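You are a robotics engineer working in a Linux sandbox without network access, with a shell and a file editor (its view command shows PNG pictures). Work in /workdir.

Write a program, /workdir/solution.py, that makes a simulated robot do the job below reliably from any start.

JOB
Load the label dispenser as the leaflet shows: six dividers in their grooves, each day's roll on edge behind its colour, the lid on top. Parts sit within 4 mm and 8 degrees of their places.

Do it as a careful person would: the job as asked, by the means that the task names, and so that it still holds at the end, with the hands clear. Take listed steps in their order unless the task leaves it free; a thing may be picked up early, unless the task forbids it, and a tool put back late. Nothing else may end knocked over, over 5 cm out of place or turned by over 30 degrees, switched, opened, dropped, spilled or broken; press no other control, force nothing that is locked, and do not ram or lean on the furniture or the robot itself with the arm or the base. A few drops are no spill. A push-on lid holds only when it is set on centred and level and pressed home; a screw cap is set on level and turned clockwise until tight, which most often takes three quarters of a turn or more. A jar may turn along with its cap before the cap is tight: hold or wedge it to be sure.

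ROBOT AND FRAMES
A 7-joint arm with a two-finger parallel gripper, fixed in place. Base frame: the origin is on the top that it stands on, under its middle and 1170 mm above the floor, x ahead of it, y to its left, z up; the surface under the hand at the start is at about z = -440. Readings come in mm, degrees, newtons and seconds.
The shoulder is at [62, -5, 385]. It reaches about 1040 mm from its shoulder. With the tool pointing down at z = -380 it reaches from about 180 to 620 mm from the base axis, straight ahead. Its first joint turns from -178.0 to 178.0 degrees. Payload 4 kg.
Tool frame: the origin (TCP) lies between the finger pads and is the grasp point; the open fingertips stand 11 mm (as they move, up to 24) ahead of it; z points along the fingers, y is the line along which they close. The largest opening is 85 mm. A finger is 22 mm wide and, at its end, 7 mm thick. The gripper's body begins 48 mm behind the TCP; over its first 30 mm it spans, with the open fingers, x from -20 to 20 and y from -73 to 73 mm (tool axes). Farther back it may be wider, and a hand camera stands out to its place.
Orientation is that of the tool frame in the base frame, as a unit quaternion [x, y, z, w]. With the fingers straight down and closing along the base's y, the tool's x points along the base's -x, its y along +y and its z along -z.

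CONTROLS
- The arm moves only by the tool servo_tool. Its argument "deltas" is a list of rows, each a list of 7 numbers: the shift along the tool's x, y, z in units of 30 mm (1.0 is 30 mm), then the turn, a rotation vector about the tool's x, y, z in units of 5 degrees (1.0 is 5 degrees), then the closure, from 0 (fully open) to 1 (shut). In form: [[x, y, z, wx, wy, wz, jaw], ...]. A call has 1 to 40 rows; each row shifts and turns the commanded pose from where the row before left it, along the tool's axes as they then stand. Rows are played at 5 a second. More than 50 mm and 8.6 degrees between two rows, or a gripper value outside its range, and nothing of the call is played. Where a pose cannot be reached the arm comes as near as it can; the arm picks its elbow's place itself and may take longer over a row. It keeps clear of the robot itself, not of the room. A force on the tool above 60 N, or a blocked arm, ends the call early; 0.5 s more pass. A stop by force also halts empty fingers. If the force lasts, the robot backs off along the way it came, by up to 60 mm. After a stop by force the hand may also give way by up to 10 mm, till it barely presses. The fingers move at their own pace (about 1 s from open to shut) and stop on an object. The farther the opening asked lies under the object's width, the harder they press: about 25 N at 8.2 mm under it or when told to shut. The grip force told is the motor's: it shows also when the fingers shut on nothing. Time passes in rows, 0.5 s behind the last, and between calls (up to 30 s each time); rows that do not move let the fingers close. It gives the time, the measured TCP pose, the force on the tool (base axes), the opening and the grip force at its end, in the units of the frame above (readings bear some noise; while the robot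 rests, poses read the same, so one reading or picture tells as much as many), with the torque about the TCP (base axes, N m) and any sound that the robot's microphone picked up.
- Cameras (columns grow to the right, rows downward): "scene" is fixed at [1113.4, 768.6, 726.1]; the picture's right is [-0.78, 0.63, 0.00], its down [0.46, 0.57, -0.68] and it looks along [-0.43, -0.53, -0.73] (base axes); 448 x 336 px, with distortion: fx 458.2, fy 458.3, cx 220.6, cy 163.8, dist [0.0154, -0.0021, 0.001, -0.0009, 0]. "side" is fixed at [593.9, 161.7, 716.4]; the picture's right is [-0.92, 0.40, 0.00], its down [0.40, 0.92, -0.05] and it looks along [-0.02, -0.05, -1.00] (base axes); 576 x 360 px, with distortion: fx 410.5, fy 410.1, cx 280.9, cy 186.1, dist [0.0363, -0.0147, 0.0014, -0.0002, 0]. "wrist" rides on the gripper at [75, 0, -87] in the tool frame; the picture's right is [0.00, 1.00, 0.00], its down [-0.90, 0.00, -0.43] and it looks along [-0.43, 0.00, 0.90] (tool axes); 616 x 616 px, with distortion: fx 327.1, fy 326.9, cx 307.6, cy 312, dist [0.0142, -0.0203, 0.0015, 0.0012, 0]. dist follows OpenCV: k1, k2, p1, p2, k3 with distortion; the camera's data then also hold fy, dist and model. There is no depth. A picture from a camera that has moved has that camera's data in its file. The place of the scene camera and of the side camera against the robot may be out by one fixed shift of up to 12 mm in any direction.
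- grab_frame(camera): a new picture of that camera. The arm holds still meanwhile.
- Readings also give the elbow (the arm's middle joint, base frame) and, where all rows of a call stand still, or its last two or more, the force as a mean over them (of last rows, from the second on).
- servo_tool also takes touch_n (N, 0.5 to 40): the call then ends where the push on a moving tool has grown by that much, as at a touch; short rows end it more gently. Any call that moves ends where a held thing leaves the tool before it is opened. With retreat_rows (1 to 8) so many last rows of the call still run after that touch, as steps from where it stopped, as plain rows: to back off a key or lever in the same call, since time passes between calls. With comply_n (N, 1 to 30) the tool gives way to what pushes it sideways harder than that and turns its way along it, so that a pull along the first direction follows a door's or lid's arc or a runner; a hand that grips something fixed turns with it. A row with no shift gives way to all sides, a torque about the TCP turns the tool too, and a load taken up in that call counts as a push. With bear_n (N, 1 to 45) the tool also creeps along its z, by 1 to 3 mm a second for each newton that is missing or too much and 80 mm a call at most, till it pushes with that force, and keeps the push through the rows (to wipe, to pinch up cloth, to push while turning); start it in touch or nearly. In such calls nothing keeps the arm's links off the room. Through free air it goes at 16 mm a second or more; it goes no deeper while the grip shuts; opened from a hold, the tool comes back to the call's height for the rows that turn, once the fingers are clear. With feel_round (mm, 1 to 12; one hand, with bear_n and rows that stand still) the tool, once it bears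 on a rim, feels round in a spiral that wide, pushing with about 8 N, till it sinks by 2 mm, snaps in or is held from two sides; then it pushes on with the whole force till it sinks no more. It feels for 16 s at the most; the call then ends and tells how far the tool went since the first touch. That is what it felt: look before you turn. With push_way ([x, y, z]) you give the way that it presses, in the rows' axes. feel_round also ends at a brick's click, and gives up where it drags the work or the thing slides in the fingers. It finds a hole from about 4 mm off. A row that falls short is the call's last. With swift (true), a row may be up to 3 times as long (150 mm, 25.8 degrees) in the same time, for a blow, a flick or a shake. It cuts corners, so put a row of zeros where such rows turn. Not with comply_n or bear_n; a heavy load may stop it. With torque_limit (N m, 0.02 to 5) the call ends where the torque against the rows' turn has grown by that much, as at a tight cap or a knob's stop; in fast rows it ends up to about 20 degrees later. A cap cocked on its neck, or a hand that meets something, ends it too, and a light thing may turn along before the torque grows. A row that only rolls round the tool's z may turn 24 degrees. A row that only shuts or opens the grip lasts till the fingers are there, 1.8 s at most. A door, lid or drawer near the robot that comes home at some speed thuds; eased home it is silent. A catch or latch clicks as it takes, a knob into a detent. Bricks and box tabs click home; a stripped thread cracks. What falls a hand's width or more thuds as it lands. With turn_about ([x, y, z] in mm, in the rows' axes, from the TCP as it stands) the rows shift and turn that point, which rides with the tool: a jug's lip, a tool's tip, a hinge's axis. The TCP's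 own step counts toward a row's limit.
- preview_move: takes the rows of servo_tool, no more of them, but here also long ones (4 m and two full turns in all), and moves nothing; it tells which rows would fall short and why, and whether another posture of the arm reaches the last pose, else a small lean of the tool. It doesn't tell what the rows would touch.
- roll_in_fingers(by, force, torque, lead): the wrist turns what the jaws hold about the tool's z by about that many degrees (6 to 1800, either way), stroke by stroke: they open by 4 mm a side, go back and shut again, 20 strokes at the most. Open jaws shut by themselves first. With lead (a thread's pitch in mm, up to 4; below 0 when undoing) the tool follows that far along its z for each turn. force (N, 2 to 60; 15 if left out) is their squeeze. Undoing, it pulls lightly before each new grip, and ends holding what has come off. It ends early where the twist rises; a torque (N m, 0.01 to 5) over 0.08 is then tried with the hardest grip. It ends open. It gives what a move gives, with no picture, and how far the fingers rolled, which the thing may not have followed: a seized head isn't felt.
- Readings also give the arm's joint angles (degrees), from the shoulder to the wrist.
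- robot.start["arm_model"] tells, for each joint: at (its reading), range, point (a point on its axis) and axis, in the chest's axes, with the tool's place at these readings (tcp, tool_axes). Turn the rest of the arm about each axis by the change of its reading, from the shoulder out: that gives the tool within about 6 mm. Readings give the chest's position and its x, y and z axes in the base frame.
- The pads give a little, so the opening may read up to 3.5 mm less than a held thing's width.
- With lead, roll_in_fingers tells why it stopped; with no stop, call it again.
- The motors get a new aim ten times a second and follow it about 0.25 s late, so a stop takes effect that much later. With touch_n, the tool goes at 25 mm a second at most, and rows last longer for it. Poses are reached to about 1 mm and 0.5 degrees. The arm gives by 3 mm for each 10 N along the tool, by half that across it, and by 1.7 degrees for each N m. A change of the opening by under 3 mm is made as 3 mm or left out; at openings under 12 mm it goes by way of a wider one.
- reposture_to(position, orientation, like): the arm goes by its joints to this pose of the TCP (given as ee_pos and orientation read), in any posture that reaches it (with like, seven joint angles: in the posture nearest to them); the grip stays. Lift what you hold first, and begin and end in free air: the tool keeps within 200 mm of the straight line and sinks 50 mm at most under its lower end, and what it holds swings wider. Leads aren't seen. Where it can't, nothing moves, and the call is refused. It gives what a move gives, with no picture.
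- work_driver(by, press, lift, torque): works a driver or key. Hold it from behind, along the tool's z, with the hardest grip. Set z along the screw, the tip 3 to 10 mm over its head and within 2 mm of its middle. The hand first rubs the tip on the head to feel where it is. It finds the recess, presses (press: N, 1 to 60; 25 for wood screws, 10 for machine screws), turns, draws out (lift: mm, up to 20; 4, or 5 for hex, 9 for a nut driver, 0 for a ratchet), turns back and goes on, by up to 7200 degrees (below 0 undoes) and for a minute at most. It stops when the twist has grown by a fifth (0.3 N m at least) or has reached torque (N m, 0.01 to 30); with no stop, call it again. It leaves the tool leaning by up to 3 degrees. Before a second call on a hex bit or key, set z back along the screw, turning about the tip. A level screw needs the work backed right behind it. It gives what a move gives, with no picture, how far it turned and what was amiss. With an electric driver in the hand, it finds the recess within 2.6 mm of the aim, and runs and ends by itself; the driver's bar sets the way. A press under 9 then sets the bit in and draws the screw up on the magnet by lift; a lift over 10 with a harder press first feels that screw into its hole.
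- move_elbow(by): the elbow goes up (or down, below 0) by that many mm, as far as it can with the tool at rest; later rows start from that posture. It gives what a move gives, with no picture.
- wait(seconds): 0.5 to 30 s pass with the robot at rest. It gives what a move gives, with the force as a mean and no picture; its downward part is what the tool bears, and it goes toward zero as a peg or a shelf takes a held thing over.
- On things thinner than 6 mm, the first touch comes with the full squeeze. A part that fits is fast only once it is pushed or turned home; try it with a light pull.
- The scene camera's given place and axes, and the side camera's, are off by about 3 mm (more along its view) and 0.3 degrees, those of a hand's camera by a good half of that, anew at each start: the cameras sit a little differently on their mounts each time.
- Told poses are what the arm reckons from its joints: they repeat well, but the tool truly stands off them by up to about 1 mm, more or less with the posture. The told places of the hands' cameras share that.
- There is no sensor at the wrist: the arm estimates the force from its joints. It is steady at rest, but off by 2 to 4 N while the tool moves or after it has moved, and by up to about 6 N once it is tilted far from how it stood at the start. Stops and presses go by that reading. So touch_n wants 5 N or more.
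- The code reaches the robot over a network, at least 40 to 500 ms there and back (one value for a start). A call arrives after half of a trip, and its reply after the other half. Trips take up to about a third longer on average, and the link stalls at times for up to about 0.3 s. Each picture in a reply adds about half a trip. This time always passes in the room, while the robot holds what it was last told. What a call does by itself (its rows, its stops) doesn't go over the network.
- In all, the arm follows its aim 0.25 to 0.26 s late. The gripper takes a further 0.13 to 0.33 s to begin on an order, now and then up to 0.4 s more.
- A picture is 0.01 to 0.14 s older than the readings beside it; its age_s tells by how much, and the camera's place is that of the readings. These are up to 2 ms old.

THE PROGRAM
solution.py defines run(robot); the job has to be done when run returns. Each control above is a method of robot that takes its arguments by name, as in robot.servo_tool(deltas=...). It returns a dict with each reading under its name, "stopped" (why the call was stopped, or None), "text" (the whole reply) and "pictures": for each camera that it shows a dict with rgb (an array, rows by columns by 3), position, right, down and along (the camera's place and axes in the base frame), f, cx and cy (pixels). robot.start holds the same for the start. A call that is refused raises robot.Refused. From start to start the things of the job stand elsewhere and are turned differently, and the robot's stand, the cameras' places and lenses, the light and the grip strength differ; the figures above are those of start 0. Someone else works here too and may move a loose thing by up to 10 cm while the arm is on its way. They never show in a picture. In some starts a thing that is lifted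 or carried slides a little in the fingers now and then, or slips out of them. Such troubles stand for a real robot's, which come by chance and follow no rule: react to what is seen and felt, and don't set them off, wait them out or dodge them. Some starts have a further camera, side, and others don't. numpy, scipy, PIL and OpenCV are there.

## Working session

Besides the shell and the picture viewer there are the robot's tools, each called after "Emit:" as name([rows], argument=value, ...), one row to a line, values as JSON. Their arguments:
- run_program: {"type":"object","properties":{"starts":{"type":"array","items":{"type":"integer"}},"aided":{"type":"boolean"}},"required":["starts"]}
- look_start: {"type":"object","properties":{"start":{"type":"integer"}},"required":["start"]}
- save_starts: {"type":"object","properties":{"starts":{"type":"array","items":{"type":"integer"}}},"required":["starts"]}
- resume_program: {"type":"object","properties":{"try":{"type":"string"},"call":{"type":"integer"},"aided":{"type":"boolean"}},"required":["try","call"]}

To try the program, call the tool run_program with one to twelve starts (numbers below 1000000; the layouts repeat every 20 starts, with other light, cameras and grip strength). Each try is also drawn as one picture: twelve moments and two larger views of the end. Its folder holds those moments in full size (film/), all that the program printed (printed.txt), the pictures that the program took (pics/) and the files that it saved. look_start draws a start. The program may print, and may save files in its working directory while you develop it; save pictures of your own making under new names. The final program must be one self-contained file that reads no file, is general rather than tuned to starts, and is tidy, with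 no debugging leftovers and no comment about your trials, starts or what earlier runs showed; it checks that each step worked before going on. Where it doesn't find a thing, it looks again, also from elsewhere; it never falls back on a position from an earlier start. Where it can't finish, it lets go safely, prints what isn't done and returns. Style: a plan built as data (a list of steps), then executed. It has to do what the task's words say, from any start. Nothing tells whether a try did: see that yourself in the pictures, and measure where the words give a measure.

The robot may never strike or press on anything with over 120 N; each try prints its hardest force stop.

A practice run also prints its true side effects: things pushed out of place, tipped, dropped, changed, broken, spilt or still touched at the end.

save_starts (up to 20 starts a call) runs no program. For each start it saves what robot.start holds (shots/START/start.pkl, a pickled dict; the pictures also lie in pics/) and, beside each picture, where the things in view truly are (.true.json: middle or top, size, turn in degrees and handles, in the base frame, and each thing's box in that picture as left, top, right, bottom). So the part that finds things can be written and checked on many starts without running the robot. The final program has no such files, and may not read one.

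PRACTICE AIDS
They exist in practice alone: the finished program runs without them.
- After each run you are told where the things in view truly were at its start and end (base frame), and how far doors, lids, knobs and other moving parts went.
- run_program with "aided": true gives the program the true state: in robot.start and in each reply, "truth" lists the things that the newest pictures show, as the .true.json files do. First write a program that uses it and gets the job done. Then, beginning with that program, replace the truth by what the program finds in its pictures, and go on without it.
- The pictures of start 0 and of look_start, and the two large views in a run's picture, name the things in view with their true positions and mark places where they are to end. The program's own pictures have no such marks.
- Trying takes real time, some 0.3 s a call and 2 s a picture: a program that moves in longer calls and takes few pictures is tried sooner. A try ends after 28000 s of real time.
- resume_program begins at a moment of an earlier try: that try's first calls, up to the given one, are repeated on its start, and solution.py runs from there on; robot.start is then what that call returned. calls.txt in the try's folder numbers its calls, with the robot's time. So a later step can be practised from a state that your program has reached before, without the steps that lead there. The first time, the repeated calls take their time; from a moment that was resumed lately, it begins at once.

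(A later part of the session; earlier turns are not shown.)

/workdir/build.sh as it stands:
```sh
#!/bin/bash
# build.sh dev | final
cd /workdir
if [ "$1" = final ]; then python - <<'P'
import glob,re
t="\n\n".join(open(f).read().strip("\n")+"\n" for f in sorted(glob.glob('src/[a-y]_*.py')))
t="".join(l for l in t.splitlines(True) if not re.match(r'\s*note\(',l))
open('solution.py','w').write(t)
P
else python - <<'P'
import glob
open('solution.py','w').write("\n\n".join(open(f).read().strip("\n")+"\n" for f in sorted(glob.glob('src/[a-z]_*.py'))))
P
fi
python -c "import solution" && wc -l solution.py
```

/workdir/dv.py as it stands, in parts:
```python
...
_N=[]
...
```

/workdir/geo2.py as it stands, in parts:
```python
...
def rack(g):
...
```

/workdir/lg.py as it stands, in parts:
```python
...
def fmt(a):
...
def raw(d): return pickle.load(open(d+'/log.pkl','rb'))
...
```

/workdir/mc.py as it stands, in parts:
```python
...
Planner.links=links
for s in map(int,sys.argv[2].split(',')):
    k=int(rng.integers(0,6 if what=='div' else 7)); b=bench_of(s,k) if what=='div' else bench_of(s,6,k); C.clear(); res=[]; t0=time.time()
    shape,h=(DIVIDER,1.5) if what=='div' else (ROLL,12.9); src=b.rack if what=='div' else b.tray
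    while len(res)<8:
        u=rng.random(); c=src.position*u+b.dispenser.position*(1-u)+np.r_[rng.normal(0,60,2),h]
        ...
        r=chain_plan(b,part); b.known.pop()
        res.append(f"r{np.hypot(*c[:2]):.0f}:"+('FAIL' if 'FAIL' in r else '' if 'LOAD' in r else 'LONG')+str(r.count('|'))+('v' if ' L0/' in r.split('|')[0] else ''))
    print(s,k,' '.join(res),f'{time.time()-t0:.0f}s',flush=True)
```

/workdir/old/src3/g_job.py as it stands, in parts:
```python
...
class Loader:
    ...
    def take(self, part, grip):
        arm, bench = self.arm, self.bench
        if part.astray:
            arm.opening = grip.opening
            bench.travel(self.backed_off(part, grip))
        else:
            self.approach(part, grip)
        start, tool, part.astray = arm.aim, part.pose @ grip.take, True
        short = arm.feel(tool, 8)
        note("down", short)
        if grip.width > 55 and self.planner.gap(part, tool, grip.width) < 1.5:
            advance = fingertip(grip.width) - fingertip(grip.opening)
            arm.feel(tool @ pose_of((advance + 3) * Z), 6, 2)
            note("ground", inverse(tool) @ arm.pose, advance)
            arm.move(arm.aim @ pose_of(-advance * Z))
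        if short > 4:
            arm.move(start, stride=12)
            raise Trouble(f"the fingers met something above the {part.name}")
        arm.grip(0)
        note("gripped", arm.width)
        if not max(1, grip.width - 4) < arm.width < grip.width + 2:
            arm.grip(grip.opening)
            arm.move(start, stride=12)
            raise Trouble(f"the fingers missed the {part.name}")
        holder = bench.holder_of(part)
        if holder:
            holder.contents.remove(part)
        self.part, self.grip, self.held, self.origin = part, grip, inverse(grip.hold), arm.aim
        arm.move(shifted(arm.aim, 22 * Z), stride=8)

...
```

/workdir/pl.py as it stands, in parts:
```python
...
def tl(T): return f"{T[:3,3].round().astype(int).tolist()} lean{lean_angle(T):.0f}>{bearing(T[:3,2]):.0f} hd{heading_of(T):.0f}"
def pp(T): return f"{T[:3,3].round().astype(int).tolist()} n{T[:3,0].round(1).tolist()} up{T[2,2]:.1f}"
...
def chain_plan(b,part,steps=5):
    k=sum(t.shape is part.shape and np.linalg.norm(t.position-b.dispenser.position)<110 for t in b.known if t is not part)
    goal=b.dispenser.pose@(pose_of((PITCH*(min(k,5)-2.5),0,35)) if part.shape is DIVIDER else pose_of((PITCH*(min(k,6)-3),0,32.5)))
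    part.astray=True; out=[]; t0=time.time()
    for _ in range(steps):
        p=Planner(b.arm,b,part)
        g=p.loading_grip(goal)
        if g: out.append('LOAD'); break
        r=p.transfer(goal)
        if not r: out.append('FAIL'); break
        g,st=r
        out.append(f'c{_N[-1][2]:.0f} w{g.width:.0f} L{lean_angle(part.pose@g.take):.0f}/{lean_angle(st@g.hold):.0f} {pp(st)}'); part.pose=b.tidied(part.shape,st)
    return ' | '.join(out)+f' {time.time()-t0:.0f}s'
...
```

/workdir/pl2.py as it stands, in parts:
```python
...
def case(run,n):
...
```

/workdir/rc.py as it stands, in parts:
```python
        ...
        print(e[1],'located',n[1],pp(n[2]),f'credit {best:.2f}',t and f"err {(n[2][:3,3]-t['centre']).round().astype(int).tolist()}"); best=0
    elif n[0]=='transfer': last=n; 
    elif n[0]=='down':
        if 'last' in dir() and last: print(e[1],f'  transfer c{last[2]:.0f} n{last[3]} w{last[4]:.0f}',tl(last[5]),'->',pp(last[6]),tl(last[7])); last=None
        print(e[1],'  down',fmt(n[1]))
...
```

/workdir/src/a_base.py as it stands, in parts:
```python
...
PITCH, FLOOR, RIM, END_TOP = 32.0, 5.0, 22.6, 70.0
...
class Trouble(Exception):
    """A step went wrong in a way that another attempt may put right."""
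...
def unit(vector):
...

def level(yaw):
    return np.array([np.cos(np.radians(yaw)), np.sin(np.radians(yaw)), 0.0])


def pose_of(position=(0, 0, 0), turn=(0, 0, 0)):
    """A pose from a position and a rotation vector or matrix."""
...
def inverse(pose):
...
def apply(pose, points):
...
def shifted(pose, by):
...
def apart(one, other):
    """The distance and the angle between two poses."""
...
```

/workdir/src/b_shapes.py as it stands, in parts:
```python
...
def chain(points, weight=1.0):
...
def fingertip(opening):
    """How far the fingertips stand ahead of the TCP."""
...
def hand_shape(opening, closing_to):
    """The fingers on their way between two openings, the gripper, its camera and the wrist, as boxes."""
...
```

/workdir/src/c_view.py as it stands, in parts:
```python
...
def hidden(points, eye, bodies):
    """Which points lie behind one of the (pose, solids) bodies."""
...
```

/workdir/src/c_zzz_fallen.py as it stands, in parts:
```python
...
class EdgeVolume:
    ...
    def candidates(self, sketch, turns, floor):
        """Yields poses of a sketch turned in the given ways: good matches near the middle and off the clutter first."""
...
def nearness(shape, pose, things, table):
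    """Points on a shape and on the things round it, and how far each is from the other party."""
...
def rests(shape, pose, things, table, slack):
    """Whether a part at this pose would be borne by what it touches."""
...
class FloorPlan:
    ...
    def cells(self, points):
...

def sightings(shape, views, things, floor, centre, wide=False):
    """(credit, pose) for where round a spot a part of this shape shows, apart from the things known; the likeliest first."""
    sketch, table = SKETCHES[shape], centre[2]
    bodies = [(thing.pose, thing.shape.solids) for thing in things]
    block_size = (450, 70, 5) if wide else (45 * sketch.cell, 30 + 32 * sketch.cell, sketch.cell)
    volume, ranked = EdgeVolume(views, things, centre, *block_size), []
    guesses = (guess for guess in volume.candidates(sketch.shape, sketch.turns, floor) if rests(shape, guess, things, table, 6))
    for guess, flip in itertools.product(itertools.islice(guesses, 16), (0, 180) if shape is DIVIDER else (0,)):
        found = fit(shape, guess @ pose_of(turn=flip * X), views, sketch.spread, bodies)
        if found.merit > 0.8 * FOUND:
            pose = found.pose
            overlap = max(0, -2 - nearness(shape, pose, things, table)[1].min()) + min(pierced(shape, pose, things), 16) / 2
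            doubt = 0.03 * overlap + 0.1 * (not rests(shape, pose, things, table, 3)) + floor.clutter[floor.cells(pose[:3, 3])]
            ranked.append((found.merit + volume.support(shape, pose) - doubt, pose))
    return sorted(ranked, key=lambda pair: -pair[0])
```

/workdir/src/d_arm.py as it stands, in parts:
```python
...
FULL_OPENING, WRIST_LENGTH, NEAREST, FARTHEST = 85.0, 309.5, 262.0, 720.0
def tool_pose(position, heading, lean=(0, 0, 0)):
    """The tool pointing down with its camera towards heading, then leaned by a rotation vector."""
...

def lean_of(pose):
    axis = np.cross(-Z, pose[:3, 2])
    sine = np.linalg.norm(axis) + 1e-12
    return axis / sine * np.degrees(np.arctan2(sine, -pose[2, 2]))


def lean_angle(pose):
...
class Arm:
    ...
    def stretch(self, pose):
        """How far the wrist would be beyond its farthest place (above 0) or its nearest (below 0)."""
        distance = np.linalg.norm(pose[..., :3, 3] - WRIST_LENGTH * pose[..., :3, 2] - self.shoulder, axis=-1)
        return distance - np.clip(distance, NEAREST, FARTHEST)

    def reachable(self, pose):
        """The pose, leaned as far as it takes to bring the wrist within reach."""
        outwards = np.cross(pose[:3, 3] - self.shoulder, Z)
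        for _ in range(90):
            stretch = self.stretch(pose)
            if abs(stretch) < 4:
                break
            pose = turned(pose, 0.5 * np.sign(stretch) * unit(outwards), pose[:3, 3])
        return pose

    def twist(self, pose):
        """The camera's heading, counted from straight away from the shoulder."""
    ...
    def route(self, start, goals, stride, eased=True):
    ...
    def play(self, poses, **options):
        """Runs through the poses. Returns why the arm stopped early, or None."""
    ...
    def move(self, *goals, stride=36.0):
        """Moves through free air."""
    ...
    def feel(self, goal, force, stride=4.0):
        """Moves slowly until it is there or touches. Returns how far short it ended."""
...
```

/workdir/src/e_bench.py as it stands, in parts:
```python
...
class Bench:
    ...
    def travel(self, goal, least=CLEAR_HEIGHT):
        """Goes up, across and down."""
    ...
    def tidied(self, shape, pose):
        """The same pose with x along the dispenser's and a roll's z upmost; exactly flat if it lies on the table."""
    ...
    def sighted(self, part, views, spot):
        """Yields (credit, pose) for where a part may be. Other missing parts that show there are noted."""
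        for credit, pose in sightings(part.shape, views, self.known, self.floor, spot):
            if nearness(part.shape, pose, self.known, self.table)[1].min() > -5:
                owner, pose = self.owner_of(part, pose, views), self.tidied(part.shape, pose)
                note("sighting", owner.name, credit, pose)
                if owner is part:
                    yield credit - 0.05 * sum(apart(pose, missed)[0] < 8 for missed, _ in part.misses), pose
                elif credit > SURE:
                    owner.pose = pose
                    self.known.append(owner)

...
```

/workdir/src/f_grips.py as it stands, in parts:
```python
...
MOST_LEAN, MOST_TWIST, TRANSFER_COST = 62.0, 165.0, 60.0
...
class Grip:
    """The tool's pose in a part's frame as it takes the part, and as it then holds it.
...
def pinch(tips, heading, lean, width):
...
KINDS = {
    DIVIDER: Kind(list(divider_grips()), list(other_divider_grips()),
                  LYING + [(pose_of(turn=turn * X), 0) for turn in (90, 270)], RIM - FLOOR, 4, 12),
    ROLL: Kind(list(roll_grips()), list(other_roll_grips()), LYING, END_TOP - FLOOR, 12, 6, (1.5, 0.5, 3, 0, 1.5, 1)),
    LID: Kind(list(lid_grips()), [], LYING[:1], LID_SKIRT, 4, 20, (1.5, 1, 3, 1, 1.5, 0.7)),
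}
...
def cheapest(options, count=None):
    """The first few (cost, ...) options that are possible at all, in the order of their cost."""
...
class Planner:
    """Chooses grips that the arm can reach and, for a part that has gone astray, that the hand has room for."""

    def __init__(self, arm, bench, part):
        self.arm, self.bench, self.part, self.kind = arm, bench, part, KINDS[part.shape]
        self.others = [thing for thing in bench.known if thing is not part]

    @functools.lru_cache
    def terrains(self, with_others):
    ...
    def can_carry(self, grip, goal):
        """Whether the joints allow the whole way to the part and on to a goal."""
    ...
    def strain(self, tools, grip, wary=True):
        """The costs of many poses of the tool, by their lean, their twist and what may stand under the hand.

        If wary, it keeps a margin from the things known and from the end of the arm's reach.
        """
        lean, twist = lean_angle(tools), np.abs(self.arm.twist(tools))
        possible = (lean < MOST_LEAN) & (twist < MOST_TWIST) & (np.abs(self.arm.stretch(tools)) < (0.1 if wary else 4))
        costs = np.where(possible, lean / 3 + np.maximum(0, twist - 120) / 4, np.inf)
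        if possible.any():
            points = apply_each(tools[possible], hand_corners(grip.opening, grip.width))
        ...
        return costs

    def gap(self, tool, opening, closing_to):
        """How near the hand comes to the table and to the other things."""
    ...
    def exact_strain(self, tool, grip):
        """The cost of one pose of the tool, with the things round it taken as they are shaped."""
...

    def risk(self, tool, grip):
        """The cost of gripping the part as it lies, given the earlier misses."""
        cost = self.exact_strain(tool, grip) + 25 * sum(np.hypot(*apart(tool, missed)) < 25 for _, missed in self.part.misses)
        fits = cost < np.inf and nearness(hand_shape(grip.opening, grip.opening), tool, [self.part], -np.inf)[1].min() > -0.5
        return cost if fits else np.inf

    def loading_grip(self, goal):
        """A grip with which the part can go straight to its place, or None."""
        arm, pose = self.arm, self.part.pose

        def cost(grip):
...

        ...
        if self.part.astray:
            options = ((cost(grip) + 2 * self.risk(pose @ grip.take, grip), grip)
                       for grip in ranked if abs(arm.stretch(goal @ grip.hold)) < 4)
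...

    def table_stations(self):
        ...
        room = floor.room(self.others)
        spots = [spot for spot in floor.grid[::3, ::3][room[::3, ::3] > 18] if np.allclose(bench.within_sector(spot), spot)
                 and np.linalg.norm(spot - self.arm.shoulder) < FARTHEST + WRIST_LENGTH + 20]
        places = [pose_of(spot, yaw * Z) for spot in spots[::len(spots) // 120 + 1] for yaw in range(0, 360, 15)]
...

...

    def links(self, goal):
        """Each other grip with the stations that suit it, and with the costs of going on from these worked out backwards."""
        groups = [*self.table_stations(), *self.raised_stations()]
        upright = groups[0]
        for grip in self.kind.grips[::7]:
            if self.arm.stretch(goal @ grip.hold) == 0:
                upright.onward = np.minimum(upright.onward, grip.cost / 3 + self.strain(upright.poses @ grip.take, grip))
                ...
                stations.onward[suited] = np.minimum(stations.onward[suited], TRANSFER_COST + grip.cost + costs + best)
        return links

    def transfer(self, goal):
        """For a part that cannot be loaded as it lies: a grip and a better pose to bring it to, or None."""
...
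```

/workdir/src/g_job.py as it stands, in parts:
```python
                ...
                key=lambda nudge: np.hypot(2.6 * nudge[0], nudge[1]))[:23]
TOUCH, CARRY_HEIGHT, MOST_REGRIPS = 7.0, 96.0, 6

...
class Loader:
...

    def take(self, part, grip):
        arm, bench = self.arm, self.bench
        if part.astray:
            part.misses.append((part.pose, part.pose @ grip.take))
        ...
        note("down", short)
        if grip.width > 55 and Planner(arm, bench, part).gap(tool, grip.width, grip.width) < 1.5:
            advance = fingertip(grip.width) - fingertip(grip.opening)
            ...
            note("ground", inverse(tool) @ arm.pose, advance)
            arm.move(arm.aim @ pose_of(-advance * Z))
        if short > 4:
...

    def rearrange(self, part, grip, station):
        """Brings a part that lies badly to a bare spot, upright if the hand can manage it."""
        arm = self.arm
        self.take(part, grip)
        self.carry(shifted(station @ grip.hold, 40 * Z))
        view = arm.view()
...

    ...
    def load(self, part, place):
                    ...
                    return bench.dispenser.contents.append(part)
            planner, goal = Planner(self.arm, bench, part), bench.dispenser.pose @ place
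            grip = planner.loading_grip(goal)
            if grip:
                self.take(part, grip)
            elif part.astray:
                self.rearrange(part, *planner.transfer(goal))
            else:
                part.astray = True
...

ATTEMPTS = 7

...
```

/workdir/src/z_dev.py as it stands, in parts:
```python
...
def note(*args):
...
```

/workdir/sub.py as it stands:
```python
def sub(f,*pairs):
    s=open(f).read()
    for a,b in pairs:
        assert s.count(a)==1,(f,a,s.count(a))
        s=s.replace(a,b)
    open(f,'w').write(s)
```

```bash
cd /workdir && python - <<'P'
from sub import sub
s=open('src/f_grips.py').read()
s=s[:s.index('    def transfer(self, goal):')]+'''    def ways_from(self, pose):
        """(cost, grip, station) for each way of bringing the part from a pose to a better one, the cheapest first."""
        options = []
        for grip, ways in self.links:
            if ways and lean_angle(pose @ grip.take) < MOST_LEAN:
                tips = pose_of(fingertip(grip.width) * Z)
                taken = replace(grip, take=inverse(pose) @ self.arm.reachable(pose @ grip.take @ tips) @ inverse(tips))
                askew = apart(taken.take, grip.take)[1]
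                cost = grip.cost + 2 * askew + self.risk(taken, pose) if askew <= grip.give else np.inf
                options += [(cost + more, taken, station) for more, station in ways[:3]]
        return cheapest(options)

    def transfer(self):
        """For a part that cannot be loaded as it lies: a grip and a station to bring it to, or None."""
        for cost, grip, station in self.ways_from(self.part.pose)[:30]:
            note("transfer", self.part.name, cost, 0, grip.width, self.part.pose @ grip.take, station, station @ grip.hold)
            if self.can_carry(grip, station):
                return grip, station
        return None

    def can_slide(self, shift):
        """Whether nothing stands in the way of the part."""
        shape, floor = self.part.shape, self.bench.floor
        poses = [shifted(self.part.pose, share * shift + 2 * Z) for share in np.linspace(0, 1, 2 + int(np.linalg.norm(shift) / 3))]
        return floor.depth[floor.cells(apply(poses[-1], shape.points))].max() == 0 and all(
            nearness(shape, pose, self.others, -np.inf)[1].min() > -1 for pose in poses[2:])

    def drag(self):
        """For a part that cannot be gripped as it lies: where shut fingers press on it, and how far they drag it."""
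        part, tips, presses, options = self.part, pose_of(fingertip(0) * Z), [], []
        points = apply(part.pose, part.shape.points * (1, 0.75, 0.75))
        points = points[~hidden(points + Z, part.position + 900 * Z, [(part.pose, part.shape.solids)])]
        for point, heading in itertools.product(points[::len(points) // 12 + 1], range(0, 360, 45)):
            tool = self.arm.reachable(tool_pose(point + 2 * Z, heading)) @ inverse(tips)
            press = Grip(inverse(part.pose) @ tool, inverse(part.pose) @ tool, 0, 0, (point[2] - points[:, 2].min()) / 2)
            presses.append((press.cost + self.exact_strain(tool, press) + self.missed(tool), press))
        for shift in (length * level(way) for length in (18, 40, 80, 150) for way in range(0, 360, 20)):
            pose = shifted(part.pose, shift)
            onward = cheapest(((cost + self.exact_strain(pose @ press.take, press), press) for cost, press in cheapest(presses)), 3)
            if onward and self.can_slide(shift):
                then = min([600 + np.linalg.norm(pose[:3, 3] - self.arm.shoulder)] + [way[0] for way in self.ways_from(pose)])
                options.append((onward[0][0] + then + np.linalg.norm(shift) / 4, onward[0][1], shift))
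        for cost, press, shift in cheapest(options)[:10]:
            note("drag", cost, part.pose @ press.take, shift)
            if self.can_carry(press, shifted(part.pose, shift)):
                return press, shift
        raise Trouble(f"the hand cannot get at the {part.name}")
'''
open('src/f_grips.py','w').write(s)
sub('src/f_grips.py',
('''    def __init__(self, arm, bench, part):
        self.arm, self.bench, self.part, self.kind = arm, bench, part, KINDS[part.shape]
''','''    def __init__(self, arm, bench, part, goal):
        self.arm, self.bench, self.part, self.goal, self.kind = arm, bench, part, goal, KINDS[part.shape]
'''),
('''    def risk(self, tool, grip):
        """The cost of gripping the part as it lies, given the earlier misses."""
        cost = self.exact_strain(tool, grip) + 25 * sum(np.hypot(*apart(tool, missed)) < 25 for _, missed in self.part.misses)
        fits = cost < np.inf and nearness(hand_shape(grip.opening, grip.opening), tool, [self.part], -np.inf)[1].min() > -0.5
        return cost if fits else np.inf

    def loading_grip(self, goal):
        """A grip with which the part can go straight to its place, or None."""
        arm, pose = self.arm, self.part.pose
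''','''    def missed(self, tool):
        """The cost of trying again what has not worked before."""
        return 25 * sum(np.hypot(*apart(tool, earlier)) < 25 for _, earlier in self.part.misses)

    def risk(self, grip, pose):
        """The cost of gripping the part at a pose."""
        tool, hand = pose @ grip.take, hand_shape(grip.opening, grip.opening)
        cost = self.exact_strain(tool, grip) + self.missed(tool)
        fits = cost < np.inf and nearness(hand, tool, [replace(self.part, pose=pose)], -np.inf)[1].min() > -0.5
        return cost if fits else np.inf

    def loading_grip(self):
        """A grip with which the part can go straight to its place, or None."""
        arm, pose, goal = self.arm, self.part.pose, self.goal
'''),
("2 * self.risk(pose @ grip.take, grip), grip)","2 * self.risk(grip, pose), grip)"),
('''    def links(self, goal):
        """Each other grip with the stations that suit it, and with the costs of going on from these worked out backwards."""
''','''    @functools.cached_property
    def links(self):
        """For each of the other grips, the best stations to go to: (cost of all the rest of the way, station).

        Works backwards: the way on from a station is a loading grip, or a transfer and the way on from there.
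        """
'''),
("if self.arm.stretch(goal @ grip.hold) == 0:","if self.arm.stretch(self.goal @ grip.hold) == 0:"),
('''        return links
''','''        return [(grip, cheapest((stations.onward[suited[k]] + costs[k], stations.poses[suited[k]])
                                for stations, suited, costs, _ in ends for k in np.argsort(stations.onward[suited] + costs)[:40:10]))
                for grip, ends in links]
'''))
sub('src/g_job.py',
('''    def take(self, part, grip):
        arm, bench = self.arm, self.bench
''','''    def take(self, planner, grip):
        arm, bench, part = self.arm, self.bench, planner.part
'''),
("Planner(arm, bench, part).gap(","planner.gap("),
("pose_of(-advance * Z))","pose_of((1 - advance) * Z))"),
('''    def rearrange(self, part, grip, station):
        """Brings a part that lies badly to a bare spot, upright if the hand can manage it."""
        arm = self.arm
        self.take(part, grip)
''','''    def drag(self, part, press, shift):
        """Drags a part along under the shut fingertips."""
        arm, tool = self.arm, part.pose @ press.take
        part.misses.append((part.pose, tool))
        arm.opening = 0
        self.bench.travel(shifted(tool, 25 * Z))
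        short = arm.feel(shifted(tool, -8 * Z), 5, 3)
        note("pressed", short)
        if short < 16:
            arm.play(arm.route(arm.aim, [shifted(arm.aim, shift)], 4, False), bear_n=5)
            arm.aim, part.pose = arm.pose, shifted(part.pose, shift)
        arm.move(shifted(arm.aim, 25 * Z), stride=12)

    def rearrange(self, planner):
        """Brings a part that lies badly into a better pose."""
        arm, part, way = self.arm, planner.part, planner.transfer()
        if way is None:
            return self.drag(part, *planner.drag())
        grip, station = way
        self.take(planner, grip)
'''),
('''            planner, goal = Planner(self.arm, bench, part), bench.dispenser.pose @ place
            grip = planner.loading_grip(goal)
            if grip:
                self.take(part, grip)
            elif part.astray:
                self.rearrange(part, *planner.transfer(goal))
''','''            planner = Planner(self.arm, bench, part, bench.dispenser.pose @ place)
            grip = planner.loading_grip()
            if grip:
                self.take(planner, grip)
            elif part.astray:
                self.rearrange(planner)
'''),
("7.0, 96.0, 6","7.0, 96.0, 8"))
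sub('pl.py',("""        p=Planner(b.arm,b,part)
        g=p.loading_grip(goal)
""","""        p=Planner(b.arm,b,part,goal)
        if 'l' in CACHE: p.__dict__['links']=CACHE['l']
        g=p.loading_grip()
"""),("""        r=p.transfer(goal)
        if not r: out.append('FAIL'); break
""","""        r=p.transfer()
        if CACHE.get('on'): CACHE['l']=p.links
        if not r:
            try: g,sh=p.drag()
            except Trouble: out.append('FAIL'); break
            out.append(f'DRAG c{_N[-1][1]:.0f} {sh[:2].round()} {tl(part.pose@g.take)}'); part.pose=shifted(part.pose,sh); continue
"""),("SHO=","CACHE={}\nSHO="))
s=open('mc.py').read()
s=s[:s.index('_links=')]+s[s.index('for s in map'):]
s=s.replace("C.clear()","CACHE.clear(); CACHE['on']=1").replace("+('v' if","+'d'*r.count('DRAG')+('v' if").replace("len(res)<8","len(res)<4")
open('mc.py','w').write(s)
P
export OMP_NUM_THREADS=1; (python mc.py 1 0,2,3,4,5 > v/m1.txt 2>&1 &) ; python pl.py 013/3:196,363 012/0:$(python - <<'P'
from lg import *
print([e[1] for e in raw('runs/012_start0') if e[0]=='note' and e[2][0]=='located'][0])
P
) 2>&1 | cut -c1-500; sleep 100; cat v/m1.txt
```

```text
013/3 196 [473, 255, -426] n[0.2, 0.1, -1.0] up0.1 => c233 w75 L28/30 [610, 311, -439] n[-0.0, -0.0, -1.0] up0.0 | DRAG c173 [ -9. -16.] [577, 301, -413] lean23>30 hd135 | c133 w75 L45/45 [484, -85, -410] n[0.0, 1.0, 0.0] up1.0 | LOAD 50s
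013/3 363 [548, 186, -435] n[-0.0, 0.1, -1.0] up0.1 => DRAG c1580 [-9. 16.] [522, 177, -407] lean0>47 hd135 | DRAG c171 [-20.  35.] [513, 193, -407] lean0>-92 hd0 | c158 w60 L15/15 [359, -211, -439] n[0.0, 0.0, -1.0] up0.0 | c65 w75 L45/45 [251, -139, -411] n[-1.0, 0.0, 0.0] up1.0 | LOAD 89s
012/0 117 [514, 291, -404] n[1.0, -0.1, -0.3] up1.0 => LOAD 0s
0 2 r680:4d r600:2 r710:2d r707:FAIL0 89s
2 3 r722:FAIL0 r727:FAIL0 r717:FAIL0 r758:FAIL0 14s
```

```bash
cd /workdir && cat v/m1.txt; python - <<'P'
from sub import sub
sub('src/f_grips.py',
('''        self.others = [thing for thing in bench.known if thing is not part]
''','''        self.others = [thing for thing in bench.known if thing is not part]
        self.inner = min(radius(apply(thing.pose, thing.shape.points)).min() for thing in self.others)
'''),
('''        lean, twist = lean_angle(tools), np.abs(self.arm.twist(tools))
        possible = (lean < MOST_LEAN) & (twist < MOST_TWIST) & (np.abs(self.arm.stretch(tools)) < (0.1 if wary else 4))
''','''        lean, twist = lean_angle(tools), np.abs(self.arm.twist(tools))
        possible = (lean < MOST_LEAN) & (twist < MOST_TWIST) & (np.abs(self.arm.stretch(tools)) < (0.1 if wary else 4))
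        possible &= radius(wrist_of(tools)) > self.inner - 130
'''),
('''                 and np.linalg.norm(spot - self.arm.shoulder) < FARTHEST + WRIST_LENGTH + 20]''',
'''                 and radius(spot) > self.inner - 20 and np.linalg.norm(spot - self.arm.shoulder) < FARTHEST + WRIST_LENGTH + 20]'''))
sub('src/d_arm.py',
("np.linalg.norm(pose[..., :3, 3] - WRIST_LENGTH * pose[..., :3, 2] - self.shoulder, axis=-1)","np.linalg.norm(wrist_of(pose) - self.shoulder, axis=-1)"),
('''def lean_of(pose):''','''def wrist_of(pose):
    return pose[..., :3, 3] - WRIST_LENGTH * pose[..., :3, 2]


def lean_of(pose):'''))
sub('src/a_base.py',('''def level(yaw):''','''def remove(point):
    """How far a point is from the axis of the robot's base."""
    return np.hypot(point[..., 0], point[..., 1])


def level(yaw):'''.replace('remove','off_axis')))
s=open('src/f_grips.py').read().replace('radius(','off_axis('); open('src/f_grips.py','w').write(s)
P
cat > q12.py <<'P'
from pl2 import *
b,part=case('013/3',196); part.astray=True
goal=b.dispenser.pose@pose_of((PITCH*(3-2.5),0,35))
p=Planner(b.arm,b,part,goal); g,st=p.transfer(); print(pp(st),tl(st@g.hold),len(b.rack.contents),len(b.dispenser.contents))
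part.pose=b.tidied(part.shape,st); print(pp(part.pose),b.table)
for grip,ways in p.links:
    T=part.pose@grip.take
    if lean_angle(T)<62 and abs(b.arm.stretch(T))<8 and p.gap(T,grip.width,grip.width)>-2:
        tips = pose_of(fingertip(grip.width) * Z); T2=b.arm.reachable(T@tips)@inverse(tips)
        print(grip.width,grip.cost,tl(T),round(b.arm.stretch(T),1),apart(T,T2),p.strain(T[None],grip).round(),p.exact_strain(T,grip),p.risk(grip,part.pose),ways and ways[0][0])
P
OMP_NUM_THREADS=1 python q12.py | head -40
```

```text
0 2 r680:4d r600:2 r710:2d r707:FAIL0 89s
2 3 r722:FAIL0 r727:FAIL0 r717:FAIL0 r758:FAIL0 14s
[646, 257, -439] n[-0.0, -0.0, -1.0] up0.0 [636, 251, -423] lean30>30 hd30 1 3
[646, 257, -439] n[-0.0, -0.0, 1.0] up-0.0 -440.2682727550071
75.0 23.0 [636, 251, -423] lean30>30 hd30 0.0 (np.float64(10.697390341326416), np.float64(44.99999999999997)) [10.] 18.833046912850037 18.833046912850037 165.82174338063365
75.0 20.0 [645, 256, -422] lean45>30 hd30 3.8 (np.float64(10.682249105081311), np.float64(44.99999999999997)) [inf] 26.37949472683561 26.37949472683561 67.76595698018241
```

```bash
cd /workdir && pkill -f mc.py; python - <<'P'
from sub import sub
sub('src/d_arm.py',
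('''    def reachable(self, pose):
        """The pose, leaned as far as it takes to bring the wrist within reach."""
        outwards = np.cross(pose[:3, 3] - self.shoulder, Z)
''','''    def reachable(self, pose, ahead=0.0):
        """The pose, leaned about a point ahead of the TCP as far as it takes to bring the wrist within reach."""
        outwards, pivot = np.cross(pose[:3, 3] - self.shoulder, Z), apply(pose, ahead * Z)
'''),
("unit(outwards), pose[:3, 3])","unit(outwards), pivot)"))
sub('src/f_grips.py',
('''                tips = pose_of(fingertip(grip.width) * Z)
                taken = replace(grip, take=inverse(pose) @ self.arm.reachable(pose @ grip.take @ tips) @ inverse(tips))
''','''                take = self.arm.reachable(pose @ grip.take, fingertip(grip.width)) if grip.give > 1 else pose @ grip.take
                taken = replace(grip, take=inverse(pose) @ take)
'''),
("part, tips, presses, options = self.part, pose_of(fingertip(0) * Z), [], []","part, presses, options = self.part, [], []"),
("tool = self.arm.reachable(tool_pose(point + 2 * Z, heading)) @ inverse(tips)","tool = self.arm.reachable(pinch(point + 2 * Z, heading, 0 * X, 0), fingertip(0))"),
("if askew <= grip.give else","if askew <= grip.give + 0.1 else"))
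P
export OMP_NUM_THREADS=1; (timeout 500 python mc.py 1 0,2,3,4,5 > v/m1.txt 2>&1 &) ; python pl.py 013/3:80,196,363 013/5:40 012/31:94 2>&1 | cut -c1-500; python - <<'P'
from lg import *
print([(e[1],e[2][2][:3,3].round()) for e in raw('runs/012_start0') if e[0]=='note' and e[2][0]=='located'])
P
sleep 150; cat v/m1.txt
```

```text
013/3 80 [516, 250, -421] n[-0.0, -0.0, -1.0] up-0.0 => c270 w75 L1/0 [476, 343, -373] n[-0.0, -0.0, -1.0] up0.0 | c185 w75 L45/45 [610, 240, -411] n[-0.5, -0.9, 0.0] up1.0 | LOAD 20s
013/3 196 [473, 255, -426] n[0.2, 0.1, -1.0] up0.1 => c211 w75 L28/30 [646, 257, -439] n[-0.0, -0.0, -1.0] up0.0 | c114 w75 L45/45 [574, 347, -410] n[-0.5, -0.9, 0.0] up1.0 | LOAD 15s
013/3 363 [548, 186, -435] n[-0.0, 0.1, -1.0] up0.1 => DRAG c241 [-20.  35.] [516, 191, -406] lean0>47 hd135 | c229 w75 L4/0 [359, -211, -439] n[0.0, 0.0, -1.0] up0.0 | c74 w75 L30/60 [539, -31, -411] n[1.0, 0.3, 0.0] up1.0 | LOAD 45s
013/5 40 [609, 32, -422] n[0.3, 0.0, -1.0] up0.2 => c170 w60 L13/15 [543, 336, -374] n[-0.0, 0.0, -1.0] up0.0 | c52 w75 L45/45 [465, 194, -412] n[0.0, 1.0, 0.0] up1.0 | LOAD 42s
012/31 94 [208, -393, 11] n[-0.3, -0.0, -1.0] up-0.0 => c104 w75 L34/60 [373, -562, 29] n[-0.0, -1.0, 0.0] up1.0 | LOAD 30s
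[(117, array([ 514.,  291., -404.])), (140, array([ 467.,  284., -435.])), (165, array([ 377.,  236., -410.])), (188, array([ 362.,  191., -406.]))]
0 2 r680:3 r600:2 r710:2d r707:LONG4ddddd 76s
2 3 r722:LONG4ddddd r727:FAIL1d r717:FAIL2dd r758:FAIL0 59s
3 0 r705:2 r674:3 r689:LONG4dddd r683:3 58s
4 3 r712:4dd r673:1 r690:2 r675:3d 42s
5 3 r683:4d r732:4dd r663:3d r682:3d 66s
```

```bash
cd /workdir && python - <<'P'
from sub import sub
sub('src/c_zzz_fallen.py',
('def sightings(shape, views, things, floor, centre, wide=False):','def sightings(shape, views, things, floor, centre, expected=(), wide=False):'),
('''    guesses = (guess for guess in volume.candidates(sketch.shape, sketch.turns, floor) if rests(shape, guess, things, table, 6))
''','''    guesses = itertools.chain(expected, volume.candidates(sketch.shape, sketch.turns, floor))
    guesses = (guess for guess in guesses if rests(shape, guess, things, table, 6))
'''))
sub('src/e_bench.py',("sightings(part.shape, views, self.known, self.floor, spot):","sightings(part.shape, views, self.known, self.floor, spot, [part.pose]):"))
sub('src/g_job.py',("ATTEMPTS = 7","ATTEMPTS = 10"))
sub('rc.py',("    elif n[0]=='transfer': last=n; ","    elif n[0]=='transfer': last=n\n    elif n[0]=='drag': lastd=n\n    elif n[0]=='pressed': print(e[1],f'  drag c{lastd[1]:.0f}',tl(lastd[2]),fmt(lastd[3]),'short',fmt(n[1]))"))
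P
./build.sh dev
```

```text
2055 solution.py
```

Emit:
run_program(starts=[3,5,4,6], aided=true)

```text
start 3: the program ran to its end; ended at 1683 s after 754 calls; force stops 0; side effects: none; picture: runs/021_start3/film.png
truly, at the start (base frame, mm): label dispenser middle [599.0, 49.0, -405.0], turned 109.0 degrees; divider middle [533.0, 225.0, -404.0], turned 115.0 degrees; divider middle [518.0, 255.0, -404.0], turned 115.0 degrees; divider middle [504.0, 285.0, -404.0], turned 115.0 degrees; divider middle [490.0, 314.0, -404.0], turned 115.0 degrees; divider middle [476.0, 344.0, -404.0], turned 115.0 degrees; divider middle [462.0, 374.0, -404.0], turned 115.0 degrees; monday label roll middle [559.0, -134.0, -406.0], turned -1.0 degrees; tuesday label roll middle [557.0, -246.0, -406.0], turned -1.0 degrees; wednesday label roll middle [470.0, -161.0, -406.0], turned -1.0 degrees; thursday label roll middle [645.0, -219.0, -406.0], turned -1.0 degrees; friday label roll middle [558.0, -190.0, -406.0], turned -1.0 degrees; saturday label roll middle [469.0, -217.0, -406.0], turned -1.0 degrees; sunday label roll middle [646.0, -163.0, -406.0], turned -1.0 degrees; dispenser lid middle [461.0, 60.0, -422.0], turned 90.0 degrees
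truly, at the end (base frame, mm): label dispenser middle [600.0, 49.0, -405.0], turned 109.0 degrees; divider middle [626.0, -27.0, -405.0], turned 109.0 degrees; divider middle [616.0, 3.0, -405.0], turned 109.0 degrees; divider middle [604.0, 33.0, -405.0], turned 109.0 degrees; divider middle [594.0, 63.0, -405.0], turned -71.0 degrees; divider middle [584.0, 93.0, -405.0], turned 109.0 degrees; divider middle [574.0, 124.0, -405.0], turned 109.0 degrees; monday label roll middle [559.0, -134.0, -406.0], turned -1.0 degrees; tuesday label roll middle [557.0, -246.0, -406.0], turned -1.0 degrees; wednesday label roll middle [470.0, -161.0, -406.0], turned -1.0 degrees; thursday label roll middle [645.0, -219.0, -406.0], turned -1.0 degrees; friday label roll middle [558.0, -190.0, -406.0], turned -1.0 degrees; saturday label roll middle [469.0, -217.0, -406.0], turned -1.0 degrees; sunday label roll middle [646.0, -163.0, -406.0], turned -1.0 degrees; dispenser lid middle [461.0, 60.0, -422.0], turned 90.0 degrees; divider holder middle [498.0, 298.0, -431.0], turned 115.0 degrees
Trying to stand divider 1 in its groove: the arm stopped: test drop
Trying to stand divider 3 in its groove: the arm stopped: test drop
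Trying to stand divider 4 in its groove: the arm stopped: test drop
Trying to stand divider 4 in its groove: the divider is not to be gripped as it has to be
The dispenser is loaded and its lid is on.

start 5: the program ran to its end; ended at 9358 s after 3573 calls; force stops 0; side effects: none; picture: runs/021_start5/film.png
truly, at the start (base frame, mm): label dispenser middle [597.0, 56.0, -405.0], turned 94.0 degrees; divider middle [517.0, 240.0, -404.0], turned 74.0 degrees; divider middle [525.0, 271.0, -404.0], turned 74.0 degrees; divider middle [534.0, 303.0, -404.0], turned 74.0 degrees; divider middle [543.0, 335.0, -404.0], turned 74.0 degrees; divider middle [552.0, 367.0, -404.0], turned 74.0 degrees; divider middle [561.0, 399.0, -404.0], turned 74.0 degrees; monday label roll middle [547.0, -125.0, -406.0], turned -3.0 degrees; tuesday label roll middle [541.0, -236.0, -406.0], turned -3.0 degrees; wednesday label roll middle [458.0, -148.0, -406.0], turned -3.0 degrees; thursday label roll middle [631.0, -213.0, -406.0], turned -3.0 degrees; friday label roll middle [544.0, -180.0, -406.0], turned -3.0 degrees; saturday label roll middle [455.0, -204.0, -406.0], turned -3.0 degrees; sunday label roll middle [634.0, -157.0, -406.0], turned -3.0 degrees; dispenser lid middle [477.0, 52.0, -422.0], turned 91.0 degrees
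truly, at the end (base frame, mm): label dispenser middle [598.0, 56.0, -405.0], turned 94.0 degrees; divider middle [595.0, 71.0, -373.0], turned -70.0 degrees; divider middle [598.0, 40.0, -405.0], turned 94.0 degrees; divider middle [594.0, 104.0, -405.0], turned -86.0 degrees; divider middle [600.0, 8.0, -405.0], turned 94.0 degrees; divider middle [597.0, 72.0, -405.0], turned 94.0 degrees; divider middle [586.0, 438.0, -404.0], turned 68.0 degrees; monday label roll middle [547.0, -125.0, -406.0], turned -3.0 degrees; tuesday label roll middle [541.0, -236.0, -406.0], turned -3.0 degrees; wednesday label roll middle [458.0, -148.0, -406.0], turned -3.0 degrees; thursday label roll middle [631.0, -213.0, -406.0], turned -3.0 degrees; friday label roll middle [544.0, -180.0, -406.0], turned -3.0 degrees; saturday label roll middle [455.0, -204.0, -406.0], turned -3.0 degrees; sunday label roll middle [634.0, -157.0, -406.0], turned -3.0 degrees; dispenser lid middle [445.0, 86.0, -422.0], turned 94.0 degrees; roll cradle middle [545.0, -180.0, -435.0], turned 87.0 degrees
 one
Trying to stand divider 1 in its groove: the arm stopped: stopped in row 14: the arm was blocked (forearm on something outside); the commanded pose is now the measured one
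Trying to stand divider 1 in its groove: the arm stopped: stopped in row 15: the arm was blocked (forearm on something outside); the commanded pose is now the measured one
Trying to stand divider 1 in its groove: the arm stopped: stopped in row 14: the arm was blocked (forearm on something outside); the commanded pose is now the measured one
Trying to stand divider 1 in its groove: the arm stopped: stopped in row 15: the arm was blocked (forearm on something outside); the commanded pose is now the measured one
FAILED stand divider 1 in its groove
Trying to stand divider 2 in its groove: the arm stopped: stopped in row 3: the arm was blocked; the commanded pose is now the measured one
Trying to stand divider 2 in its groove: the arm stopped: stopped in row 4: the arm was blocked (forearm on something outside); the commanded pose is now the measured one
Trying to stand divider 2 in its groove: the divider is not where it was
Trying to stand divider 2 in its groove: the fingers met something above the divider
Trying to stand divider 3 in its groove: the arm stopped: test drop
Trying to stand divider 4 in its groove: the fingers missed the divider
Trying to stand divider 4 in its groove: the arm stopped: test drop
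Trying to stand divider 5 in its groove: the fingers missed the divider
Trying to stand divider 6 in its groove: the arm stopped: out of reach
Trying to stand divider 6 in its groove: the divider is not to be gripped as it has to be
Trying to stand divider 6 in its groove: the arm stopped: stopped in row 18: the held thing left the tool; the commanded pose is now the measured one
Trying to stand divider 6 in its groove: the divider is not to be gripped as it has to be
Trying to stand divider 6 in its groove: the divider is not to be gripped as it has to be
Trying to stand divider 6 in its groove: the divider is not to be gripped as it has to be
Trying to stand divider 6 in its groove: the divider is not to be gripped as it has to be
Trying to stand divider 6 in its groove: the divider is not to be gripped as it has to be
Trying to stand divider 6 in its groove: the divider is not to be gripped as it has to be
Trying to stand divider 6 in its groove: the divider is not to be gripped as it has to be
FAILED stand divider 6 in its groove
The dispenser is loaded and its lid is on.

start 4: the program ran to its end; ended at 1179 s after 505 calls; force stops 0; side effects: none; picture: runs/021_start4/film.png
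truly, at the start (base frame, mm): label dispenser middle [629.0, 52.0, -405.0], turned 96.0 degrees; divider middle [524.0, 240.0, -404.0], turned 90.0 degrees; divider middle [524.0, 273.0, -404.0], turned 90.0 degrees; divider middle [525.0, 306.0, -404.0], turned 90.0 degrees; divider middle [525.0, 339.0, -404.0], turned 90.0 degrees; divider middle [525.0, 372.0, -404.0], turned 90.0 degrees; divider middle [525.0, 405.0, -404.0], turned 90.0 degrees; monday label roll middle [540.0, -124.0, -406.0], turned -7.0 degrees; tuesday label roll middle [525.0, -235.0, -406.0], turned -7.0 degrees; wednesday label roll middle [449.0, -140.0, -406.0], turned -7.0 degrees; thursday label roll middle [616.0, -218.0, -406.0], turned -7.0 degrees; friday label roll middle [532.0, -179.0, -406.0], turned -7.0 degrees; saturday label roll middle [441.0, -196.0, -406.0], turned -7.0 degrees; sunday label roll middle [623.0, -163.0, -406.0], turned -7.0 degrees; dispenser lid middle [496.0, 90.0, -422.0], turned 90.0 degrees
truly, at the end (base frame, mm): label dispenser middle [629.0, 52.0, -405.0], turned 96.0 degrees; divider middle [636.0, -27.0, -405.0], turned 96.0 degrees; divider middle [526.0, 374.0, -372.0], turned 165.0 degrees; divider middle [516.0, 307.0, -404.0], turned 89.0 degrees; divider middle [525.0, 340.0, -404.0], turned 89.0 degrees; divider middle [525.0, 373.0, -404.0], turned 89.0 degrees; divider middle [526.0, 406.0, -404.0], turned 89.0 degrees; monday label roll middle [540.0, -124.0, -406.0], turned -7.0 degrees; tuesday label roll middle [525.0, -235.0, -406.0], turned -7.0 degrees; wednesday label roll middle [449.0, -140.0, -406.0], turned -7.0 degrees; thursday label roll middle [616.0, -218.0, -406.0], turned -7.0 degrees; friday label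 roll middle [532.0, -179.0, -406.0], turned -7.0 degrees; saturday label roll middle [441.0, -196.0, -406.0], turned -7.0 degrees; sunday label roll middle [623.0, -163.0, -406.0], turned -7.0 degrees; dispenser lid middle [496.0, 90.0, -422.0], turned 90.0 degrees
 its groove: the arm stopped: out of reach
Trying to stand divider 3 in its groove: the arm stopped: out of reach
Trying to stand divider 3 in its groove: the arm stopped: out of reach
FAILED stand divider 3 in its groove
Trying to stand divider 4 in its groove: the fingers met something above the divider
Trying to stand divider 4 in its groove: the arm stopped: out of reach
Trying to stand divider 4 in its groove: the arm stopped: out of reach
Trying to stand divider 4 in its groove: the arm stopped: out of reach
Trying to stand divider 4 in its groove: the arm stopped: out of reach
Trying to stand divider 4 in its groove: the arm stopped: out of reach
Trying to stand divider 4 in its groove: the arm stopped: out of reach
Trying to stand divider 4 in its groove: the arm stopped: out of reach
Trying to stand divider 4 in its groove: the arm stopped: out of reach
Trying to stand divider 4 in its groove: the arm stopped: out of reach
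FAILED stand divider 4 in its groove
Trying to stand divider 5 in its groove: the fingers met something above the divider
Trying to stand divider 5 in its groove: the arm stopped: out of reach
Trying to stand divider 5 in its groove: the arm stopped: out of reach
Trying to stand divider 5 in its groove: the arm stopped: out of reach
Trying to stand divider 5 in its groove: the arm stopped: out of reach
Trying to stand divider 5 in its groove: the arm stopped: out of reach
Trying to stand divider 5 in its groove: the arm stopped: out of reach
Trying to stand divider 5 in its groove: the arm stopped: out of reach
Trying to stand divider 5 in its groove: the arm stopped: out of reach
Trying to stand divider 5 in its groove: the arm stopped: out of reach
FAILED stand divider 5 in its groove
Trying to stand divider 6 in its groove: the rack has been moved
Trying to stand divider 6 in its groove: the rack has been moved
Trying to stand divider 6 in its groove: the rack has been moved
Trying to stand divider 6 in its groove: the rack has been moved
Trying to stand divider 6 in its groove: the rack has been moved
Trying to stand divider 6 in its groove: the rack has been moved
Trying to stand divider 6 in its groove: the rack had to be looked for
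Trying to stand divider 6 in its groove: the divider is not where it was
Trying to stand divider 6 in its groove: the arm stopped: out of reach
Trying to stand divider 6 in its groove: the arm stopped: out of reach
FAILED stand divider 6 in its groove
The dispenser is loaded and its lid is on.

start 6: the program ran to its end; ended at 7803 s after 2344 calls; force stops 0; side effects: none; picture: runs/021_start6/film.png
truly, at the start (base frame, mm): label dispenser middle [609.0, 65.0, -405.0], turned 92.0 degrees; divider middle [499.0, 262.0, -404.0], turned 75.0 degrees; divider middle [508.0, 294.0, -404.0], turned 75.0 degrees; divider middle [516.0, 326.0, -404.0], turned 75.0 degrees; divider middle [525.0, 357.0, -404.0], turned 75.0 degrees; divider middle [534.0, 389.0, -404.0], turned 75.0 degrees; divider middle [543.0, 421.0, -404.0], turned 75.0 degrees; monday label roll middle [560.0, -104.0, -406.0], turned 2.0 degrees; tuesday label roll middle [565.0, -216.0, -406.0], turned 2.0 degrees; wednesday label roll middle [474.0, -135.0, -406.0], turned 2.0 degrees; thursday label roll middle [652.0, -184.0, -406.0], turned 2.0 degrees; friday label roll middle [563.0, -160.0, -406.0], turned 2.0 degrees; saturday label roll middle [476.0, -191.0, -406.0], turned 2.0 degrees; sunday label roll middle [649.0, -128.0, -406.0], turned 2.0 degrees; dispenser lid middle [468.0, 84.0, -422.0], turned 91.0 degrees
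truly, at the end (base frame, mm): label dispenser middle [606.0, 68.0, -405.0], turned 89.0 degrees; divider middle [606.0, -12.0, -405.0], turned 89.0 degrees; divider middle [606.0, 21.0, -405.0], turned 89.0 degrees; divider middle [606.0, 52.0, -405.0], turned 90.0 degrees; divider middle [541.0, 29.0, -426.0], turned 1.0 degrees; divider middle [606.0, 84.0, -405.0], turned 89.0 degrees; divider middle [595.0, 350.0, -438.0], turned -143.0 degrees; monday label roll middle [560.0, -104.0, -406.0], turned 2.0 degrees; tuesday label roll middle [565.0, -216.0, -406.0], turned 2.0 degrees; wednesday label roll middle [474.0, -135.0, -406.0], turned 2.0 degrees; thursday label roll middle [652.0, -184.0, -406.0], turned 2.0 degrees; friday label roll middle [563.0, -160.0, -406.0], turned 2.0 degrees; saturday label roll middle [476.0, -191.0, -406.0], turned 2.0 degrees; sunday label roll middle [649.0, -128.0, -406.0], turned 2.0 degrees; dispenser lid middle [467.0, 84.0, -422.0], turned 91.0 degrees; roll cradle middle [563.0, -160.0, -435.0], turned 92.0 degrees
Trying to stand divider 1 in its groove: the arm stopped: test drop
Trying to stand divider 3 in its groove: the arm stopped: test drop
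Trying to stand divider 3 in its groove: the divider does not go in
Trying to stand divider 4 in its groove: the arm stopped: stopped in row 5: the held thing left the tool; the commanded pose is now the measured one
Trying to stand divider 4 in its groove: the divider is not to be gripped as it has to be
Trying to stand divider 4 in its groove: the arm stopped: stopped in row 29: the arm was blocked (upper arm on something outside); the commanded pose is now the measured one
Trying to stand divider 4 in its groove: the fingers met something above the divider
Trying to stand divider 5 in its groove: the arm stopped: test drop
Trying to stand divider 5 in its groove: the fingers missed the divider
Trying to stand divider 5 in its groove: the fingers missed the divider
Trying to stand divider 5 in its groove: the hand cannot get at the divider
Trying to stand divider 5 in its groove: the hand cannot get at the divider
Trying to stand divider 5 in its groove: the hand cannot get at the divider
Trying to stand divider 5 in its groove: the hand cannot get at the divider
Trying to stand divider 5 in its groove: the hand cannot get at the divider
Trying to stand divider 5 in its groove: the hand cannot get at the divider
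Trying to stand divider 5 in its groove: the hand cannot get at the divider
FAILED stand divider 5 in its groove
Trying to stand divider 6 in its groove: the fingers missed the divider
Trying to stand divider 6 in its groove: the hand cannot get at the divider
Trying to stand divider 6 in its groove: the hand cannot get at the divider
Trying to stand divider 6 in its groove: the hand cannot get at the divider
Trying to stand divider 6 in its groove: the hand cannot get at the divider
Trying to stand divider 6 in its groove: the hand cannot get at the divider
Trying to stand divider 6 in its groove: the hand cannot get at the divider
Trying to stand divider 6 in its groove: the hand cannot get at the divider
Trying to stand divider 6 in its groove: the hand cannot get at the divider
Trying to stand divider 6 in its groove: the hand cannot get at the divider
FAILED stand divider 6 in its groove
The dispenser is loaded and its lid is on.
```

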